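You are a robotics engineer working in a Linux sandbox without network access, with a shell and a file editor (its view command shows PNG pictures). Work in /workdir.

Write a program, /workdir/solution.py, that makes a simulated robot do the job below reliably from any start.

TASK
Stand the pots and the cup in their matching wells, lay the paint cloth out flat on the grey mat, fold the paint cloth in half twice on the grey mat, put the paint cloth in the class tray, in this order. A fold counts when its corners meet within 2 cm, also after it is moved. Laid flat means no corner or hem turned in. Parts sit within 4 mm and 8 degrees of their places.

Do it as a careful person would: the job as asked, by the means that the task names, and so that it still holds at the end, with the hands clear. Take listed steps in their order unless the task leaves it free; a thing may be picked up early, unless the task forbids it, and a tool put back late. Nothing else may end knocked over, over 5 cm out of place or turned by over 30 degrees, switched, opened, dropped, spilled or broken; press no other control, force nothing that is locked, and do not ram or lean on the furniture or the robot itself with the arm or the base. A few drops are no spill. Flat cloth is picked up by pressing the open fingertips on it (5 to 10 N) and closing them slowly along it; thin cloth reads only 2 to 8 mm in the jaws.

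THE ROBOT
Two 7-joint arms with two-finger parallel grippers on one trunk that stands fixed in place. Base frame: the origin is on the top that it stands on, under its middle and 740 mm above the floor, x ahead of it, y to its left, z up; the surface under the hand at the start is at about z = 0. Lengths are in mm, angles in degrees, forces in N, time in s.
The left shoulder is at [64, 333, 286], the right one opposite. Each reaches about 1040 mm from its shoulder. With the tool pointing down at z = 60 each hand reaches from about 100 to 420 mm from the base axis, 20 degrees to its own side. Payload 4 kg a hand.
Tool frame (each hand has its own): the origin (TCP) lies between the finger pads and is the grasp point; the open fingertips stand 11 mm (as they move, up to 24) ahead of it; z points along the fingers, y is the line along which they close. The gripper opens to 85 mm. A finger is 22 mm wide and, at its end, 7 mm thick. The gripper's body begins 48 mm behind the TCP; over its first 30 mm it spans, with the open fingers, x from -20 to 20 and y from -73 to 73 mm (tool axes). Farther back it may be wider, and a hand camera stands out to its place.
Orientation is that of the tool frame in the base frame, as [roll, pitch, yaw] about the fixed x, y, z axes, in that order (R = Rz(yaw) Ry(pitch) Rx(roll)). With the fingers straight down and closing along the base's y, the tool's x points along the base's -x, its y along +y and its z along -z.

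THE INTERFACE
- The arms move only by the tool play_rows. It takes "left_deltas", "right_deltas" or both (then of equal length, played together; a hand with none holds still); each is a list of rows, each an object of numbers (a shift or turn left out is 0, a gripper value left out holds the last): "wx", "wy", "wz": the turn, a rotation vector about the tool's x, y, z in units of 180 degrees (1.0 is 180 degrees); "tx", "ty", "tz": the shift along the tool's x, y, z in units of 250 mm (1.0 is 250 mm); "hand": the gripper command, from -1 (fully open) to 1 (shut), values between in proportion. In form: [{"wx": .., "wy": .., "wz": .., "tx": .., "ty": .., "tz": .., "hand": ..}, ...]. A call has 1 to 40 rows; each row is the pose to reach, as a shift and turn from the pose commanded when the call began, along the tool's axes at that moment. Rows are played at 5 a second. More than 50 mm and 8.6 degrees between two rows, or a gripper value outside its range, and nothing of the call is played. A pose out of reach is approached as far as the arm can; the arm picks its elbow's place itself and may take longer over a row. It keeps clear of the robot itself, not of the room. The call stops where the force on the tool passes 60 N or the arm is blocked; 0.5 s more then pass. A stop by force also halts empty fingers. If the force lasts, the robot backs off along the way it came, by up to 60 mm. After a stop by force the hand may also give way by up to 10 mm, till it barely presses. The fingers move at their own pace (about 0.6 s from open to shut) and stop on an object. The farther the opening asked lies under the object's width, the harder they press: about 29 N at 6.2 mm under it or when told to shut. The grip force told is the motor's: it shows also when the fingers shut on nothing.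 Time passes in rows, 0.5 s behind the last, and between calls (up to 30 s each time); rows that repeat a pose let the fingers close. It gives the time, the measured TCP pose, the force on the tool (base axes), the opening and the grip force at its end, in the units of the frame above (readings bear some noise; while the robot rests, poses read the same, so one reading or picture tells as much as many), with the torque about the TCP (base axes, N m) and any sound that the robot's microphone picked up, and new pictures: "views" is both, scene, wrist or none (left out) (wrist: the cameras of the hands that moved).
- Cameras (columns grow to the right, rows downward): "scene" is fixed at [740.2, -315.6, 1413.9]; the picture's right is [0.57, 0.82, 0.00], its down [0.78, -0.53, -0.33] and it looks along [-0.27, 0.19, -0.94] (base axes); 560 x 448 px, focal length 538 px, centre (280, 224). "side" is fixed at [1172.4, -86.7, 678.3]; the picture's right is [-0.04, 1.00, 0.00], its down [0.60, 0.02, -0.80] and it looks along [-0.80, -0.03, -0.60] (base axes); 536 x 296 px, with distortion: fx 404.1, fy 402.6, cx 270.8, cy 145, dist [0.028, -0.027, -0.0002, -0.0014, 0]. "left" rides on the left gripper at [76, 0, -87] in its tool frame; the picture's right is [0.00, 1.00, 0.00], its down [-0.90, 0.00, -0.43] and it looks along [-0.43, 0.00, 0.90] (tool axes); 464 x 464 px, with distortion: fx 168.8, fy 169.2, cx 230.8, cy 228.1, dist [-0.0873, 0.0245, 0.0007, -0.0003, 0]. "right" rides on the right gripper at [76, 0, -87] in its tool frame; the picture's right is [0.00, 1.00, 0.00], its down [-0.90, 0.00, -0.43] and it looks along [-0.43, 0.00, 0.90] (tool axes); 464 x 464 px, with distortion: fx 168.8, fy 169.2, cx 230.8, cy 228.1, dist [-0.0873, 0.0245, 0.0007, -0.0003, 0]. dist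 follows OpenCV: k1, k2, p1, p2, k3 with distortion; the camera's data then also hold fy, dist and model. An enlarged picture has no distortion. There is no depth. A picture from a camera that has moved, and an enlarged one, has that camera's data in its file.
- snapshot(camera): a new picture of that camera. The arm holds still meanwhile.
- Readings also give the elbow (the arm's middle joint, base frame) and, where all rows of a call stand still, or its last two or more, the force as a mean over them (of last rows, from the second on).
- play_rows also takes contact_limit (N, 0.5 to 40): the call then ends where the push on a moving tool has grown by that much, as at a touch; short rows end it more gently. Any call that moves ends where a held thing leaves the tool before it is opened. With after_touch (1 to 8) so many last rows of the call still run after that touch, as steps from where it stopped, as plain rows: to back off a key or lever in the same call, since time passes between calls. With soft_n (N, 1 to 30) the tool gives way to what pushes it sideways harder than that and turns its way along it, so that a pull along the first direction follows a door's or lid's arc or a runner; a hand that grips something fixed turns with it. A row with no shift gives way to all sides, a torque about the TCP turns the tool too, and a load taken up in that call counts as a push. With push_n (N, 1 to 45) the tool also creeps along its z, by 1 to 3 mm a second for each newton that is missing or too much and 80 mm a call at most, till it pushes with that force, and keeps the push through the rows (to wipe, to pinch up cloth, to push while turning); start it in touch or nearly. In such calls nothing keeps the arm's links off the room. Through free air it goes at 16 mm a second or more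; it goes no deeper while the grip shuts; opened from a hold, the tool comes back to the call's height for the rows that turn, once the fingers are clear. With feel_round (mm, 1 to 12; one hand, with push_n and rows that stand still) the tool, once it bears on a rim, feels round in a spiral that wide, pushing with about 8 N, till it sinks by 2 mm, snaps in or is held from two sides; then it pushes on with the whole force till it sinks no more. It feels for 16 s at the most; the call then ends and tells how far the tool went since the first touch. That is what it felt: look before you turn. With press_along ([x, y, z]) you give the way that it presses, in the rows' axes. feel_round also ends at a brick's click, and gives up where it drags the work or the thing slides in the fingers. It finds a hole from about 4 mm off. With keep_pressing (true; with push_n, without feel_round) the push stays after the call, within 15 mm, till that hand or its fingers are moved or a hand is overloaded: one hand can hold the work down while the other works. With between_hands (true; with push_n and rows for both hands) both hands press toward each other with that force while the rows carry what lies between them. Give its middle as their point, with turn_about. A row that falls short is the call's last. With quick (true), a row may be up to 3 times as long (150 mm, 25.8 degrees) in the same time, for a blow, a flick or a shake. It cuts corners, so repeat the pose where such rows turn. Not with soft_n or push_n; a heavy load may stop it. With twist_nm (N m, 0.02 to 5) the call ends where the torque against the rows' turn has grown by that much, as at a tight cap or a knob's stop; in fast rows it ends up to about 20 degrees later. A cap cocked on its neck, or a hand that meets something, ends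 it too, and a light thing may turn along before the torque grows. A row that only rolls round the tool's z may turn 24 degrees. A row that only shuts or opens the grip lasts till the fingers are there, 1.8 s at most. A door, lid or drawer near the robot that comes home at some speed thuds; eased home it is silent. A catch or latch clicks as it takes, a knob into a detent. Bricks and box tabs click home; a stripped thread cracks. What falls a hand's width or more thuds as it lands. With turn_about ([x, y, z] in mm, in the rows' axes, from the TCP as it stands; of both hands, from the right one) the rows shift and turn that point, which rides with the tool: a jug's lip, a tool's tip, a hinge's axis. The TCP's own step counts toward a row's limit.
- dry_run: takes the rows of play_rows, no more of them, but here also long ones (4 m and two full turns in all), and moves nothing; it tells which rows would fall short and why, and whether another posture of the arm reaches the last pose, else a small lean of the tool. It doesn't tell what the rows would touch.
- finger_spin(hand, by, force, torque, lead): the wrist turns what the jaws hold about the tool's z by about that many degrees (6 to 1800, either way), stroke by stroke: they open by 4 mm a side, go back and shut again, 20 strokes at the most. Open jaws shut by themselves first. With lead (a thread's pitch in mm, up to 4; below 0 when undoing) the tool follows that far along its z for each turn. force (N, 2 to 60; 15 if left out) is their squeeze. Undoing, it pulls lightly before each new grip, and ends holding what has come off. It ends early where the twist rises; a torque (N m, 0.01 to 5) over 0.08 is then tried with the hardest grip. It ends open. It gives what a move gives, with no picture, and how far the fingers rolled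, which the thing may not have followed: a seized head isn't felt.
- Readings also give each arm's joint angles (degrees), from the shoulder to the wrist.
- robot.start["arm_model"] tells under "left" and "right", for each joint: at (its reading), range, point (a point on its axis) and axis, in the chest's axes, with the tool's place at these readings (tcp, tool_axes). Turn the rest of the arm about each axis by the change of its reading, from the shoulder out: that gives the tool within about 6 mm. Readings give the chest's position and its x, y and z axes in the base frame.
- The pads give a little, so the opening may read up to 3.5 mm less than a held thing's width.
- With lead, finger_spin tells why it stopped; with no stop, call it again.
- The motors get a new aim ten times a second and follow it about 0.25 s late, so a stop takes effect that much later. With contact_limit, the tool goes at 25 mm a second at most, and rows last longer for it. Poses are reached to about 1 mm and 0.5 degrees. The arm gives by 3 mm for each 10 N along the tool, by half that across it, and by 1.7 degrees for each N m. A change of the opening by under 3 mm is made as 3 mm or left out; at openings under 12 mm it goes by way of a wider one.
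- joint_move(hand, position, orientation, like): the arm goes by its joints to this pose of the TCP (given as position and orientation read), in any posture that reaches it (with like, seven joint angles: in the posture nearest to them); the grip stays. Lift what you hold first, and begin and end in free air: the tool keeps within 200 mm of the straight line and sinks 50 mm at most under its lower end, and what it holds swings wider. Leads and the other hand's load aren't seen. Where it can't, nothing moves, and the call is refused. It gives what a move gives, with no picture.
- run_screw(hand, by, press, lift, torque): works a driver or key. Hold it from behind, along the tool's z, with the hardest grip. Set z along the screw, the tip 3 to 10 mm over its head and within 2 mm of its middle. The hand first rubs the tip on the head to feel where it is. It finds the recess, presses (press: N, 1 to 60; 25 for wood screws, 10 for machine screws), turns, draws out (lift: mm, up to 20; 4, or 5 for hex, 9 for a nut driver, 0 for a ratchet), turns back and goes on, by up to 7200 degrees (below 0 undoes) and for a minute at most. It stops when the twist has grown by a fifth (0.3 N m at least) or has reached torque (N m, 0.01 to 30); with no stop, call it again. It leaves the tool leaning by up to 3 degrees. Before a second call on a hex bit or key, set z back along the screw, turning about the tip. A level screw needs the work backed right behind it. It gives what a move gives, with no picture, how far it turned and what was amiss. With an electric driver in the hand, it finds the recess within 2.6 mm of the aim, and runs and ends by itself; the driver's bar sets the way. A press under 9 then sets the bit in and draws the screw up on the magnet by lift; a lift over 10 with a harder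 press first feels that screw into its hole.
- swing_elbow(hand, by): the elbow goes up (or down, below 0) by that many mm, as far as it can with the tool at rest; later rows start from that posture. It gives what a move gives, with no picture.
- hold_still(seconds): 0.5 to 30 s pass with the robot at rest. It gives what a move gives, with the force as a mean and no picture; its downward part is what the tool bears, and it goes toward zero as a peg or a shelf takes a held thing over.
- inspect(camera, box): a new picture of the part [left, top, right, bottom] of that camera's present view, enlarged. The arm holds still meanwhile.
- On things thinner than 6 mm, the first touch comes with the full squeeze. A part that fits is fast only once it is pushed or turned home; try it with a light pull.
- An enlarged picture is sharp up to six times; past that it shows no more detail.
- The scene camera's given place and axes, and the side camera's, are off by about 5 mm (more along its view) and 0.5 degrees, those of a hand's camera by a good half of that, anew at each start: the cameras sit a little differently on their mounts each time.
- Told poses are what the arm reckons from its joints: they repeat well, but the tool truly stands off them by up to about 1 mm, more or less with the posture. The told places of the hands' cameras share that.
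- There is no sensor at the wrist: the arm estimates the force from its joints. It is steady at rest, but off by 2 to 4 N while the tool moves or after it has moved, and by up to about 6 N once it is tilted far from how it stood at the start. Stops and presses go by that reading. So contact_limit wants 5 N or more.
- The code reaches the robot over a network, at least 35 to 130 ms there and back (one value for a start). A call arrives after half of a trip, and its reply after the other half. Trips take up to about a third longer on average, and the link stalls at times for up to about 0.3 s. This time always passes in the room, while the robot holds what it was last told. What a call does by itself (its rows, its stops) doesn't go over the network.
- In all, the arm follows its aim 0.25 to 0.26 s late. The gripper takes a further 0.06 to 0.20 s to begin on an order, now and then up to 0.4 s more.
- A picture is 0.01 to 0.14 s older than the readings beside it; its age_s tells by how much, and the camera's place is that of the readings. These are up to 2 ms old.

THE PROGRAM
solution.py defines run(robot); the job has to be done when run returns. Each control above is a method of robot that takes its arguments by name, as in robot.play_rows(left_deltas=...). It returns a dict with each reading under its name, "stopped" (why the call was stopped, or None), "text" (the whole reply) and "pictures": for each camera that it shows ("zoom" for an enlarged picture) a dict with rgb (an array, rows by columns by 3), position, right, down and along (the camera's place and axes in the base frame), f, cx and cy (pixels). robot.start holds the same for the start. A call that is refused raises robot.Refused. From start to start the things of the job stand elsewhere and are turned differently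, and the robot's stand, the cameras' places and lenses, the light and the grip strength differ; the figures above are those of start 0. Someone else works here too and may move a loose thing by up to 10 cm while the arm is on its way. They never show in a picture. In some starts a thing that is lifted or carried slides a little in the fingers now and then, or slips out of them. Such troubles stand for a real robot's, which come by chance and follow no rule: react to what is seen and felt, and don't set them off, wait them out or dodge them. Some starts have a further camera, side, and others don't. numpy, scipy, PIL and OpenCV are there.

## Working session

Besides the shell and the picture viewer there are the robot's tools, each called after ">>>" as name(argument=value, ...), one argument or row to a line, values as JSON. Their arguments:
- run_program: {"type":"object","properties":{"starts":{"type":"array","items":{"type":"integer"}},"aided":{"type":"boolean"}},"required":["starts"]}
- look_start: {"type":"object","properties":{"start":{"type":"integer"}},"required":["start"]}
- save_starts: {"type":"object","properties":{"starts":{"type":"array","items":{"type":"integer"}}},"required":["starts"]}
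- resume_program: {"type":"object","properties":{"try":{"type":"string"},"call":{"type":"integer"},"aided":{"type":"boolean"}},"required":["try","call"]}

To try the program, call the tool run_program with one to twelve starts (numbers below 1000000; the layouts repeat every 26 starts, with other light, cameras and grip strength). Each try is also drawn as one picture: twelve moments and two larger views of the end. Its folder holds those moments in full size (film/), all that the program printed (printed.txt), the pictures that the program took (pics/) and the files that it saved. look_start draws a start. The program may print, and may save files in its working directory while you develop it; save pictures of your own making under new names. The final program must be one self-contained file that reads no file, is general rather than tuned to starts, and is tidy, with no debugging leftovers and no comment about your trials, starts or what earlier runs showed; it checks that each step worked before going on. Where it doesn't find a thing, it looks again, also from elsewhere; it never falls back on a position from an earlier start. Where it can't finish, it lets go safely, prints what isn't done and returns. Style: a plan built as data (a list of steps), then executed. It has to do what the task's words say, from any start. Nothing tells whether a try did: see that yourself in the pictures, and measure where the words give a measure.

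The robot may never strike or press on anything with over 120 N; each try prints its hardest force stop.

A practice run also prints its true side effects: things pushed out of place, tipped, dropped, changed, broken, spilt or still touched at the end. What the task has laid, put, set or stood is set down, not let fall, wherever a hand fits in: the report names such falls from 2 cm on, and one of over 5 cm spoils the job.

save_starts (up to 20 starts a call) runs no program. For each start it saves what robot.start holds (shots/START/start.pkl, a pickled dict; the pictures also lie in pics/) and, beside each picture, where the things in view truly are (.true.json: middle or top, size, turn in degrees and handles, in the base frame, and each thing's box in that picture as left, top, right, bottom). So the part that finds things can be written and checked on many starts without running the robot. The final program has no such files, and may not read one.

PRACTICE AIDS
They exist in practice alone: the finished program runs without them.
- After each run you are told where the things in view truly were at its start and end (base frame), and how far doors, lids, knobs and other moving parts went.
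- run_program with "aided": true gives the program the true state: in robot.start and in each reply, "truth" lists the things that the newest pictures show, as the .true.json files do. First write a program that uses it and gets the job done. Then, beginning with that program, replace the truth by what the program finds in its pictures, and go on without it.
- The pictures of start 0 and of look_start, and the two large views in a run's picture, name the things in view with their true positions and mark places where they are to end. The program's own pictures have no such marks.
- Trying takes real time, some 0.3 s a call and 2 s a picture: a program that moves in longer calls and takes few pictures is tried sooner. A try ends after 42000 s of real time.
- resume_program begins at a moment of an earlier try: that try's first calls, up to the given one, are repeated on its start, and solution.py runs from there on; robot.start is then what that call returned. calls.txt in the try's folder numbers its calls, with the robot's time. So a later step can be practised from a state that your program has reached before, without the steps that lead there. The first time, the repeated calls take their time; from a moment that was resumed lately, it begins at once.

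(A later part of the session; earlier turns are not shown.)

```bash
cd /workdir; ls; wc -l src/*; cat build.sh
```

```text
build.sh
cd.py
cl.sh
corners.py
dev.py
ex.sh
fake.py
hg.py
l.sh
lg.py
looks.py
mont.py
mt.py
pics
pin.py
runs
sh.sh
shots
sights.py
solution.py
src
src_035
st.py
start0
sum.sh
t1.py
t10.py
t11.py
t12.py
t13.py
t14.py
t15.py
t16.py
t17.py
t18.py
t19.py
t2.py
t20.py
t3.py
t4.py
t5.py
t6.py
t7.py
t8.py
t9.py
tile.py
v
xr.sh
   263 src/a_motion.py
   121 src/b_camera.py
   244 src/c_rigid.py
   453 src/d_pots.py
    18 src/e1.py
    46 src/e10.py
   135 src/e11.py
    19 src/e12.py
    36 src/e13.py
    73 src/e14.py
    19 src/e15.py
    26 src/e16.py
    18 src/e17.py
    69 src/e18.py
    15 src/e19.py
    14 src/e2.py
    71 src/e20.py
   119 src/e20f.py
    68 src/e21.py
    12 src/e22.py
    15 src/e3.py
     8 src/e4.py
   102 src/e5.py
    68 src/e6.py
   105 src/e7.py
    79 src/e8.py
   130 src/e9.py
   214 src/f_sight.py
   305 src/g_hands.py
   449 src/g_work.py
    58 src/h_plan.py
   167 src/old_c_rigid.txt
   293 src/old_d_pots.txt
   151 src/old_f_hands.txt
   189 src/old_f_hands2.txt
   176 src/old_f_sight020.txt
   251 src/old_g_hands020.txt
   301 src/old_g_work020.txt
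   403 src/old_g_work033.txt
   383 src/old_work027.txt
    61 src/x_base.py
    48 src/x_dev.py
    45 src/x_exp.py
    63 src/x_lab.py
  5903 total
#!/bin/sh
cd /workdir/src && cat a_motion.py b_camera.py c_rigid.py d_pots.py $(ls f_*.py g_*.py 2>/dev/null) x_dev.py $([ $1 = h_plan ] || echo x_exp.py) $1.py > ../solution.py && cd .. && python3 -c "import solution"
```

```bash
cd /workdir; cat src/a_motion.py src/g_hands.py
```

```text
import collections
import copy
import functools
import itertools
import math

import cv2
import numpy as np
from scipy import ndimage, optimize
from scipy.spatial.transform import Rotation

HANDS = ("left", "right")
SHOULDER = {"left": np.array([60.0, 330.0, 286.0]), "right": np.array([60.0, -330.0, 286.0])}
UPPER_ARM, FOREARM, WRIST_TO_TCP = 421.0, 314.0, 309.5
FINGERS_DOWN = np.diag([-1.0, 1.0, -1.0])
FULL_GAP = 85.0
ROWS_PER_S = 5


def norm(v):
    return float(np.linalg.norm(v))


def unit(v):
    v = np.asarray(v, float)
    return v / max(norm(v), 1e-9)


def heading(v):
    return math.degrees(math.atan2(v[1], v[0]))


def along(degrees):
    return np.array([math.cos(math.radians(degrees)), math.sin(math.radians(degrees))])


def cross(a, b):
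    return np.array([a[1] * b[2] - a[2] * b[1], a[2] * b[0] - a[0] * b[2], a[0] * b[1] - a[1] * b[0]])


def wrap(degrees):
    return (degrees + 180.0) % 360.0 - 180.0


def at(xy, z):
    return np.array([xy[0], xy[1], z], float)


def tip_ahead(gap):
    """How far the fingertips stand ahead of the TCP at this opening."""
    return 24.3 - 57.2 * (1 - math.sqrt(1 - (gap / 114.3 - 0.09) ** 2))


class Pose:
    """A tool pose: the fingers point down, turned by yaw, then leant over.

    At yaw 0 the jaws close along y and the camera is on the -x side. Yaw is not wrapped, so
    that it also tells how the wrist is wound. lean is a level vector in degrees that points
    to where the wrist leans."""

    def __init__(self, p, yaw, lean=(0.0, 0.0)):
        self.p, self.yaw, self.lean = np.array(p, float), float(yaw), np.array(lean, float)

    def axes(self):
        tilt = cv2.Rodrigues(np.radians([-self.lean[1], self.lean[0], 0.0]))[0]
        return tilt @ cv2.Rodrigues(np.radians([0.0, 0.0, self.yaw]))[0] @ FINGERS_DOWN

    def but(self, p=None, z=None, yaw=None, lean=None):
        p = self.p if p is None else p
        return Pose(p if z is None else at(p, z), self.yaw if yaw is None else yaw,
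                    self.lean if lean is None else lean)

    def shifted(self, by):
        return self.but(p=self.p + by)

    def toward(self, other, share):
        return Pose(self.p + (other.p - self.p) * share, self.yaw + (other.yaw - self.yaw) * share,
                    self.lean + (other.lean - self.lean) * share)


def azimuth(hand, pose):
    return heading(pose.p - WRIST_TO_TCP * pose.axes[:, 2] - SHOULDER[hand])


def wound(hand, pose):
    """The same pose, with the winding of the yaw that the wrist's range allows."""
    base = azimuth(hand, pose)
    return pose.but(yaw=base + (pose.yaw - base) % 360.0)


def posture(hand, pose):
    """Joint angles with the elbow up, and the degrees to spare at the tightest joint."""
    axes = pose.axes
    tool = axes[:, 2]
    reach = pose.p - WRIST_TO_TCP * tool - SHOULDER[hand]
    span = norm(reach)
    cosine = (span ** 2 - UPPER_ARM ** 2 - FOREARM ** 2) / (2 * UPPER_ARM * FOREARM)
    if abs(cosine) >= 1:
        return None, -abs(span - 490.0) / 5
    elbow = math.acos(cosine)
    shoulder = math.acos(reach[2] / span) - math.atan2(FOREARM * math.sin(elbow), UPPER_ARM + FOREARM * cosine)
    out = unit(at(reach, 0))
    side = cross([0, 0, 1], out)
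    fore = out * math.sin(shoulder + elbow) + at((0, 0), math.cos(shoulder + elbow))
    hinge = unit(cross(fore, tool))
    twist = math.degrees(math.atan2(cross(side, hinge) @ fore, side @ hinge))
    bend = math.degrees(math.acos(np.clip(fore @ tool, -1, 1)))
    roll = math.degrees(math.atan2(cross(hinge, -axes[:, 1]) @ tool, -hinge @ axes[:, 1]))
    expected = heading(out) + 180.0 - pose.yaw
    roll = expected + wrap(roll - expected)
    sign = 1 if hand == "left" else -1
    joints = [-sign * heading(out), math.degrees(shoulder), 0.0, math.degrees(elbow), sign * twist, bend, sign * roll]
    spare = min(145 - joints[3], joints[3] - 12, 117 - bend, bend, 175 - abs(roll), 175 - abs(twist))
    return joints, spare


def swing(hand, start, end):
    """Poses from start to end that take the wrist round the arm's base, with the lean turning along."""
    def polar(pose):
        wrist = (pose.p - WRIST_TO_TCP * pose.axes[:, 2] - SHOULDER[hand])[:2]
        lean = [pose.lean @ along(pose.yaw), pose.lean @ along(pose.yaw + 90)]
        return np.array([norm(wrist), heading(wrist), pose.p[2], pose.yaw, *lean])

    a, b = polar(start), polar(end)
    count = 1 + int(max(abs(b[1] - a[1]) / 15, abs(b[3] - a[3]) / 40))
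    poses = []
    for k in range(1, count + 1):
        radius, bearing, z, yaw, ahead, aside = a + (b - a) * k / count
        pose = Pose((0, 0, 0), yaw, ahead * along(yaw) + aside * along(yaw + 90))
        wrist = SHOULDER[hand][:2] + radius * along(bearing)
        poses.append(pose.but(p=wrist + WRIST_TO_TCP * pose.axes[:2, 2], z=z))
    return poses


class Trouble(Exception):
    """A step that can't be done."""


class Rig:
    """Moves the two arms through poses in the base frame."""

    def __init__(self, robot):
        self.robot = robot
        self.now = robot.start
        self.aim = {}
        self.mount = {hand: np.zeros(6) for hand in HANDS}

    def call(self, name, **arguments):
        reply = getattr(self.robot, name)(**arguments)
        if "left_position" in reply:
            self.now = reply
        return reply

    def pose(self, hand):
        axes = Rotation.from_euler("xyz", self.now[hand + "_orientation"], degrees=True).as_matrix()
        up = -axes[:, 2]
        pose = Pose(self.now[hand + "_position"], 0.0, unit(up[:2]) * math.degrees(math.acos(min(up[2], 1.0))))
        yaw = heading((pose.axes @ FINGERS_DOWN).T @ -axes[:, 0])
        roll = self.now[hand + "_joint angles"][6] * (1 if hand == "left" else -1)
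        expected = azimuth(hand, pose.but(yaw=yaw)) + 180.0 - roll
        return pose.but(yaw=expected + wrap(yaw - expected))

    def gap(self, hand):
        return self.now[hand + "_finger_gap"]

    def origin(self, hand):
        """The commanded pose: the reading, unless the hand was left pressing on something."""
        return self.aim.get(hand) or self.pose(hand)

    def rows(self, hand, track):
        start = self.origin(hand)
        back = start.axes.T
        rows = []
        for pose, gap in track:
            shift = back @ (pose.p - start.p) / 250.0
            turn = Rotation.from_matrix(back @ pose.axes).as_rotvec() / math.pi
            row = dict(zip(("tx", "ty", "tz", "wx", "wy", "wz"), map(float, [*shift, *turn])))
            if gap is not None:
                row["hand"] = float(np.clip(1 - 2 * gap / FULL_GAP, -1, 1))
            rows.append(row)
        return rows

    def play(self, tracks, pressing=False, **options):
        """Plays a (pose, gap) for each row; returns why it was stopped, or None."""
        for first in range(0, len(next(iter(tracks.values()))), 40):
            parts = {hand: track[first:first + 40] for hand, track in tracks.items()}
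            reply = self.call("play_rows", **{h + "_deltas": self.rows(h, t) for h, t in parts.items()}, **options)
            for hand, part in parts.items():
                self.aim[hand] = part[-1][0] if pressing and not reply["stopped"] else None
            trace(self, tracks)  #D
            if reply["stopped"]:
                return reply["stopped"]
        return None

    def tracks(self, ways, speed, gap=None, turn_rate=40.0):
        """Rows through each hand's list of poses, with the hands in step."""
        here = {hand: self.origin(hand) for hand in ways}
        tracks = {hand: [] for hand in ways}
        for stage in zip(*ways.values()):
            goal = dict(zip(ways, stage))
            seconds = max(max(norm(goal[h].p - here[h].p) / speed,
                              math.hypot(goal[h].yaw - here[h].yaw, norm(goal[h].lean - here[h].lean)) / turn_rate)
                          for h in ways)
            count = max(1, math.ceil(seconds * ROWS_PER_S))
            for hand in ways:
                tracks[hand] += [(here[hand].toward(goal[hand], (k + 1) / count), gap) for k in range(count)]
            here = goal
        return tracks

    def move(self, ways, speed=220.0, gap=None, rest=0, **options):
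        ways = {hand: way if isinstance(way, list) else [way] for hand, way in ways.items()}
        tracks = self.tracks(ways, speed, gap)
        return self.play({hand: track + track[-1:] * rest for hand, track in tracks.items()}, **options)

    def jump(self, hand, pose, like=None):
        """Goes by the joints to a pose, with the elbow up."""
        self.call("joint_move", hand=hand, position=[float(v) for v in pose.p],
                  orientation=[float(v) for v in Rotation.from_matrix(pose.axes).as_euler("xyz", degrees=True)],
                  like=[float(v) for v in (like or posture(hand, pose)[0])])
        self.aim[hand] = None

    def reset_elbow(self, hand, pose, limit=22):
        """If the elbow has wandered to the side, goes to a pose in free air with it up again."""
        if abs(self.now[hand + "_joint angles"][2]) < limit:
            return False
        here = self.pose(hand)
        self.move({hand: here.but(z=max(here.p[2], 220))})
        try:
            self.jump(hand, pose)
        except self.robot.Refused as why:
            log("   jump refused", why)  #D
            return False
        trace(self, [hand], "elbow")  #D
        return True

    def reachable(self, ways):
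        """Whether the robot itself finds every pose of these ways in reach and clear of its body."""
        rows = {hand + "_deltas": self.rows(hand, [(pose, None) for pose in way]) for hand, way in ways.items()}
        try:
            text = self.call("dry_run", **rows)["text"]
            log("   dry:", text[:150])  #D
            return "fall short" not in text
        except self.robot.Refused as why:
            log("   dry refused", why)  #D
            return False

    def view(self, camera):
        """The camera's picture from the last call, or else a new one."""
        picture = (self.now.get("pictures") or {}).get(camera)
        return self.as_view(camera, picture or self.call("snapshot", camera=camera)["pictures"][camera])

    def as_view(self, camera, picture):
        return View(picture, self.gap(camera)).remounted(self.mount[camera]) if camera in HANDS else View(picture)

    def zoom(self, camera, centre, radius):
        """An enlarged picture of a circle on the table."""
        view = self.view(camera)
        pixels = view.pixels([at(centre + radius * along(turn), 0) for turn in range(0, 360, 30)])
        size = view.rgb.shape[1::-1]
        box = np.clip([pixels.min(axis=0), pixels.max(axis=0)], 0, size).round().astype(int).ravel().tolist()
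        return self.as_view(camera, self.call("inspect", camera=camera, box=box)["pictures"]["zoom"])



TIP = tip_ahead(0)
PINCH_GAP = 50.0
Pinch = collections.namedtuple("Pinch", "xy across force", defaults=(8.0,))
Move = collections.namedtuple("Move", "cost pinches paths note", defaults=(None,))
Plan = collections.namedtuple("Plan", "cost poses ways move")


class Mishap(Exception):
    """Something that went wrong with the cloth and is put right by starting afresh."""


class NoWay(Mishap):
    """A move that the arms can't make."""


def tip_pose(point, yaw, lean):
    pose = Pose((0, 0, 0), yaw, lean)
    return pose.but(p=point - TIP * pose.axes[:, 2])


def tip_of(pose):
    return pose.p + TIP * pose.axes[:, 2]


def pressed(pose, gap, depth):
    """The pose with the fingertips, at this opening, that much lower than the shut ones were."""
    return pose.shifted((TIP - tip_ahead(gap)) * pose.axes[:, 2] - depth * UP)


def easy(hand, pose):
    """Whether the arm reaches the pose with room to move on in any direction."""
    joints, spare = posture(hand, pose)
    return spare > 9 and joints[3] > 34


def eased(hand, point, yaw, apart=(0.0, 0.0)):
    """The pose with the fingertips at a point that leans as little as the arm's joints allow, or None.

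    An upright upper arm lets the elbow wander, so that is worth some more lean."""
    outward, found = unit(point[:2] - SHOULDER[hand][:2]), None
    for lean in sorted(range(-72, 49, 6), key=abs):
        pose = tip_pose(point, yaw, apart + lean * outward)
        if found and abs(lean) > norm(found.lean - apart) + 20:
            break
        if easy(hand, pose):
            if posture(hand, pose)[0][1] > 5:
                return pose
            found = found or pose
    return found


def raised(hand, pose, height=110.0):
    """The pose with the fingertips lifted to at least this height."""
    tip = tip_of(pose)
    return pose if tip[2] > height else eased(hand, at(tip, height), pose.yaw, pose.lean) or pose.but(z=height + TIP)


def leans_apart(points):
    """How each of two hands that work close together leans away from the other."""
    if len(points) < 2:
        return {hand: np.zeros(2) for hand in points}
    between = (points["left"][:2] - points["right"][:2])
    lean = unit(between) * np.clip((230 - norm(between)) / 6, 0, 20)
    return {"left": lean, "right": -lean}


def follow(starts, paths):
    """Each hand's poses along its path of (fingertip point, turn since the start), or None."""
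    ways = {hand: [] for hand in paths}
    for stage in zip(*paths.values()):
        aparts = leans_apart({hand: point for hand, (point, _) in zip(paths, stage)})
        for hand, (point, turn) in zip(paths, stage):
            ways[hand].append(eased(hand, point, starts[hand].yaw + turn, aparts[hand]))
            if ways[hand][-1] is None:
                return None
    return ways


def camera_over(hand, place, height, aside=(0.0, 0.0)):
    """Poses in which the hand's camera looks down on a place, from that far to the side of it."""
    outward = unit(place - SHOULDER[hand][:2])
    slant = unit(aside) * math.degrees(math.atan2(norm(aside), height))
    options = []
    for lean, turn, beyond in itertools.product(range(-40, 31, 10), (180, 130, 230, 90, 270), range(-210, 141, 70)):
        pose = Pose((0, 0, 0), heading(outward) + turn, slant + lean * outward)
        pose = pose.but(p=at(place + aside + beyond * outward, height) - pose.axes @ CAMERA_ON_TOOL)
        if easy(hand, pose):
            upright = max(10 - posture(hand, pose)[0][1], 0)
            options.append((3 * abs(lean) + 0.2 * abs(turn - 180) + abs(beyond) + 20 * upright, pose))
    return [pose for _, pose in sorted(options, key=lambda option: option[0])]


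class ClothHands:
    """Pinches cloth with one hand or both, carries it and lets it go."""

    def __init__(self, rig):
        self.rig = rig
        self.held = set()
        self.pinning = set()
        self.posts = ROBOT_POSTS
        self.tray = None

    def tip(self, hand):
        return tip_of(self.rig.pose(hand))

    def approach(self, goals):
        """Ways through the air to these poses; a hand that is neither sent nor busy goes out of the way."""
        ways = {}
        for hand in set(HANDS) - self.held - self.pinning:
            here, goal = self.rig.pose(hand), goals.get(hand, PARK[hand])
            if hand in goals or norm(here.p - goal.p) > 30:
                lifted = raised(hand, here)
                ways[hand] = [lifted] + swing(hand, lifted, raised(hand, goal)) + [goal]
        count = max(map(len, ways.values()), default=0)
        return {hand: way[:-1] + way[-1:] * (count + 1 - len(way)) for hand, way in ways.items()}

    def go(self, ways, **options):
        """Moves along the ways; a stop, or cloth that has left the fingers, is a mishap."""
        stopped = ways and self.rig.move(ways, **options)
        lost = {hand for hand in self.held if self.rig.gap(hand) < 0.35}
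        self.held -= lost
        if lost or stopped:
            raise Mishap(f"the cloth left the {lost.pop()} hand" if lost else stopped)

    def hover(self, hand, place, height):
        """Brings the hand's camera over a place, clear of the other hand."""
        self.reset_elbows()
        keeper, aside = self.rig.pose(other(hand)), np.zeros(2)
        if other(hand) in self.held:
            aside = unit(place - keeper.p[:2]) * max(230 - norm(place - keeper.p[:2]), 0)
        for pose in camera_over(hand, place, height, aside):
            if other(hand) not in self.held or room_between(pose, keeper) > 50:
                return self.go(self.approach({hand: pose}), gap=FULL_GAP, rest=1, views="wrist")
        raise NoWay("no hand can look at the cloth")

    def look(self, hand, place, radius):
        self.hover(hand, place, 60 + 1.55 * radius)
        view = self.rig.zoom(hand, place, radius)
        self.reset_elbows()
        return view

    def reset_elbows(self, limit=50):
        """A free arm whose elbow has wandered far to the side goes out of the way and takes it up again."""
        for hand in set(HANDS) - self.held:
            if abs(self.rig.now[hand + "_joint angles"][2]) > limit:
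                self.go(self.approach({hand: PARK[hand]}))
                self.rig.reset_elbow(hand, PARK[hand], limit)

    def pinch_pose(self, hand, pinch, yaw, apart):
        """The pose in which both fingertips bear alike, or None."""
        least, ground = apart @ along(yaw), Tray.FLOOR * self.tray.holds(pinch.xy)
        for tilt in sorted(range(-48, 49, 6), key=lambda tilt: abs(tilt - least)):
            point = at(pinch.xy, ground + 11 * abs(math.sin(math.radians(tilt))))
            pose = wound(hand, tip_pose(point, yaw, tilt * along(yaw)))
            if easy(hand, pose) and clearance(pose, PINCH_GAP, self.posts) > 8:
                return pose
        return None

    def plan(self, moves):
        """The easiest of these moves that the robot can play, if need be with its elbows set right."""
        moves = sorted(moves, key=lambda move: move.cost)
        plan = self.easiest(moves, 0)
        if moves and not plan:
            self.reset_elbows(12)
            plan = self.easiest(moves, 150)
        if not plan:
            raise NoWay("the hands found no way to take the cloth")
        return plan

    def easiest(self, moves, leeway):
        plans = []
        for move in moves:
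            if len(plans) >= 6 and move.cost > sorted(plan.cost for plan in plans)[2] + leeway:
                break
            places = {hand: move.pinches[hand].xy if hand in move.pinches else self.tip(hand) for hand in move.paths}
            for sides in itertools.product((-90, 90), repeat=len(move.pinches)):
                poses = {hand: self.pinch_pose(hand, pinch, pinch.across + side, leans_apart(places)[hand])
                         for (hand, pinch), side in zip(move.pinches.items(), sides)}
                starts = {hand: poses.get(hand, self.rig.pose(hand)) for hand in move.paths}
                ways = None if None in poses.values() else follow(starts, move.paths)
                if ways:
                    strain = self.strain({hand: [starts[hand]] + ways[hand] for hand in ways})
                    plans.append(Plan(move.cost + strain, poses, ways, move))
        failed = collections.Counter()
        for plan in sorted(plans, key=lambda plan: plan.cost):
            start = tuple((hand, *pose.p.round(), round(pose.yaw)) for hand, pose in plan.poses.items())
            if plan.cost < 1000 and failed[start] < (3 if start else 12) and failed.total() < 12:
                log("  plan", len(plans), round(plan.cost), round(plan.move.cost), plan.move.note, {h: (round(p.yaw), p.lean.round().tolist()) for h, p in plan.poses.items()})  #D
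                if self.playable(plan):
                    return plan
                failed[start] += 1
        return None

    def playable(self, plan):
        before = self.approach({hand: pose.shifted(45 * UP) for hand, pose in plan.poses.items()})
        counts = [max(map(len, part.values()), default=0) for part in (before, plan.ways)]
        whole = {}
        for hand in {*before, *plan.ways}:
            way = before.get(hand, [self.rig.pose(hand)] * counts[0]) or [self.rig.pose(hand)]
            way = way + [plan.poses.get(hand, way[-1])]
            whole[hand] = way + plan.ways.get(hand, way[-1:] * counts[1])
        count = min(map(len, whole.values()))
        return self.rig.reachable({hand: way[-count:] for hand, way in whole.items()})

    def strain(self, ways):
        """What speaks against these ways: leans, far turns of the wrists, and hands or arms in each other's way."""
        cost = 0.0
        for hand, way in ways.items():
            cost += norm(way[0].lean) + np.mean([norm(pose.lean) for pose in way]) + norm(way[-1].lean)
            cost += 0.05 * abs(way[0].yaw - self.rig.pose(hand).yaw)
            cost += 0.3 * max(max(-pose.p[1] * np.sign(SHOULDER[hand][1]) + 0.3 * pose.p[2] for pose in way) - 300, 0)
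            cost += 0.3 * max(max(abs(pose.yaw - azimuth(hand, pose) - 180) for pose in way) - 120, 0)
        if len(ways) == 2:
            pairs = list(zip(ways["left"], ways["right"]))
            cost += 0.5 * max(max(right.p[1] - left.p[1] + 40 for left, right in pairs), 0)
            room = min(room_between(*pair) for pair in pairs)
            cost += max(50 - room, 0) + 1000 * (room < 8)
        return cost

    def press(self, tracks):
        """Plays rows of (pose, gap) that keep the fingertips on the table."""
        stopped = self.rig.play(tracks, pressing=True)
        if stopped:
            raise Mishap(stopped)

    def touch_down(self, plan, hovering=None):
        """Sets the open fingertips on the cloth; returns how deep each hand must go to press with its pinch's force."""
        self.go(self.approach({hand: pose.shifted(45 * UP) for hand, pose in plan.poses.items()}), gap=PINCH_GAP)
        self.press({hand: [(pressed(pose, PINCH_GAP, min(depth, -V["hover"] if hand == hovering else 2)), PINCH_GAP)
                           for depth in (-25, -12, -6, -2, 1, 2, 2, 2)] for hand, pose in plan.poses.items()})
        return {hand: 2 + np.clip(0.6 * (pinch.force - self.rig.now[hand + "_ft_force"][2]), -1, 8)
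                for hand, pinch in plan.move.pinches.items()}

    def close(self, poses, depths):
        """Closes the fingers slowly, with their tips kept at these depths."""
        gaps = (PINCH_GAP, PINCH_GAP, *np.linspace(PINCH_GAP, 13, 7)[1:], 0)
        self.held |= set(poses)
        self.press({hand: [(pressed(pose, gap, depths[hand]), gap) for gap in gaps] for hand, pose in poses.items()})
        log("PINCH", {h: (self.rig.gap(h), round(self.rig.now[h + "_ft_force"][2]), round(depths[h], 1)) for h in poses})  #D
        self.go({})

    def pinch(self, plan):
        """Presses the open fingertips on the cloth and closes them along it."""
        self.close(plan.poses, self.touch_down(plan))

    def pinch_doubled(self, plan, at_crease, back):
        """Pinches doubled cloth at its crease and at its open side.

        There a pinch may leave the lower layer behind. So the crease is pinched first and drawn back, which raises
        both layers between the other hand's fingers."""
        at_hem = other(at_crease)
        crease, hem = plan.poses[at_crease], plan.poses[at_hem]
        self.close({at_crease: crease}, self.touch_down(plan, at_hem))
        shares = (0, 0.25, 0.5, 0.75, 1, 1)
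        self.press({at_crease: [(crease.shifted(at(share * back, V["up"] * min(0.5 + 2 * share, 1))), None) for share in shares],
                    at_hem: [(pressed(hem, PINCH_GAP, -V["hover"]).shifted(at(share * back, 0)), PINCH_GAP) for share in shares]})
        peek(self, "tent", at(tip_of(hem)[:2] + back, 12), 45)  #D
        self.close({at_hem: hem.shifted(at(back, 0))}, {at_hem: -V["hover2"]})
        peek(self, "shut", at(tip_of(hem)[:2] + back, 12), 45)  #D

    def carry(self, plan, first, last=None, **options):
        self.go({hand: way[first:last] for hand, way in plan.ways.items()}, **options)

    def stretch(self, limit):
        """Moves the hands apart till the cloth between them is taut; returns their distance."""
        between = self.tip("left") - self.tip("right")
        step = unit(between) * max(limit - norm(between), 2) / 2
        self.rig.move({hand: self.rig.pose(hand).shifted(sign * step) for hand, sign in zip(HANDS, (1, -1))},
                      speed=25, contact_limit=6)
        self.go({})
        return norm(self.tip("left") - self.tip("right"))

    def release(self, hands, forward=(0.0, 0.0), wide=45):
        """Opens the fingers and tips the pleat over to the front."""
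        self.held -= set(hands)
        steps = [(0, 0, 20), (0, 1, wide), (0, 2, wide), (8, 8, wide), (14, 25, wide), (14, 60, wide)]
        self.rig.play({hand: [(self.rig.pose(hand).shifted(at(np.multiply(forward, away), up)), gap)
                              for away, up, gap in steps] for hand in hands})

    def pin(self, hand, place, shift):
        """Presses the shut fingertips on the cloth; returns the way along which they can draw it by this shift."""
        path = [(at(place + share * shift, 0), 0) for share in (0, 0.5, 1)]
        starts = [wound(hand, Pose(at(place, TIP), self.rig.pose(hand).yaw + turn)) for turn in (0, 40, -40, 90, -90)]
        for ways in filter(None, (follow({hand: start}, {hand: path}) for start in starts)):
            way = [pose.shifted((np.abs(pose.axes[2, :2]) @ (11, 7) - 1.8) * UP) for pose in ways[hand]]
            self.go(self.approach({hand: way[0].shifted(12 * UP)}), gap=0)
            self.go({hand: way[0]}, speed=25, pressing=True)
            self.pinning.add(hand)
            return way[1:]
        raise NoWay("the hands found no way to draw the cloth")

    def draw(self, ways):
        """Draws the pinned cloth along the table and lifts the fingertips off it."""
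        self.go(ways, speed=70, rest=1, pressing=True)
        self.pinning.clear()
        self.go({hand: [way[-1].shifted(up * UP) for up in (10, 50)] for hand, way in ways.items()})


def room_between(left, right):
    """The least room between the two hands."""
    balls = hand_balls(50)
    centres = [pose.p + balls[:, :3] @ pose.axes.T for pose in (left, right)]
    return float((np.linalg.norm(centres[0][:, None] - centres[1], axis=2) - balls[:, 3:] - balls[:, 3]).min())
```

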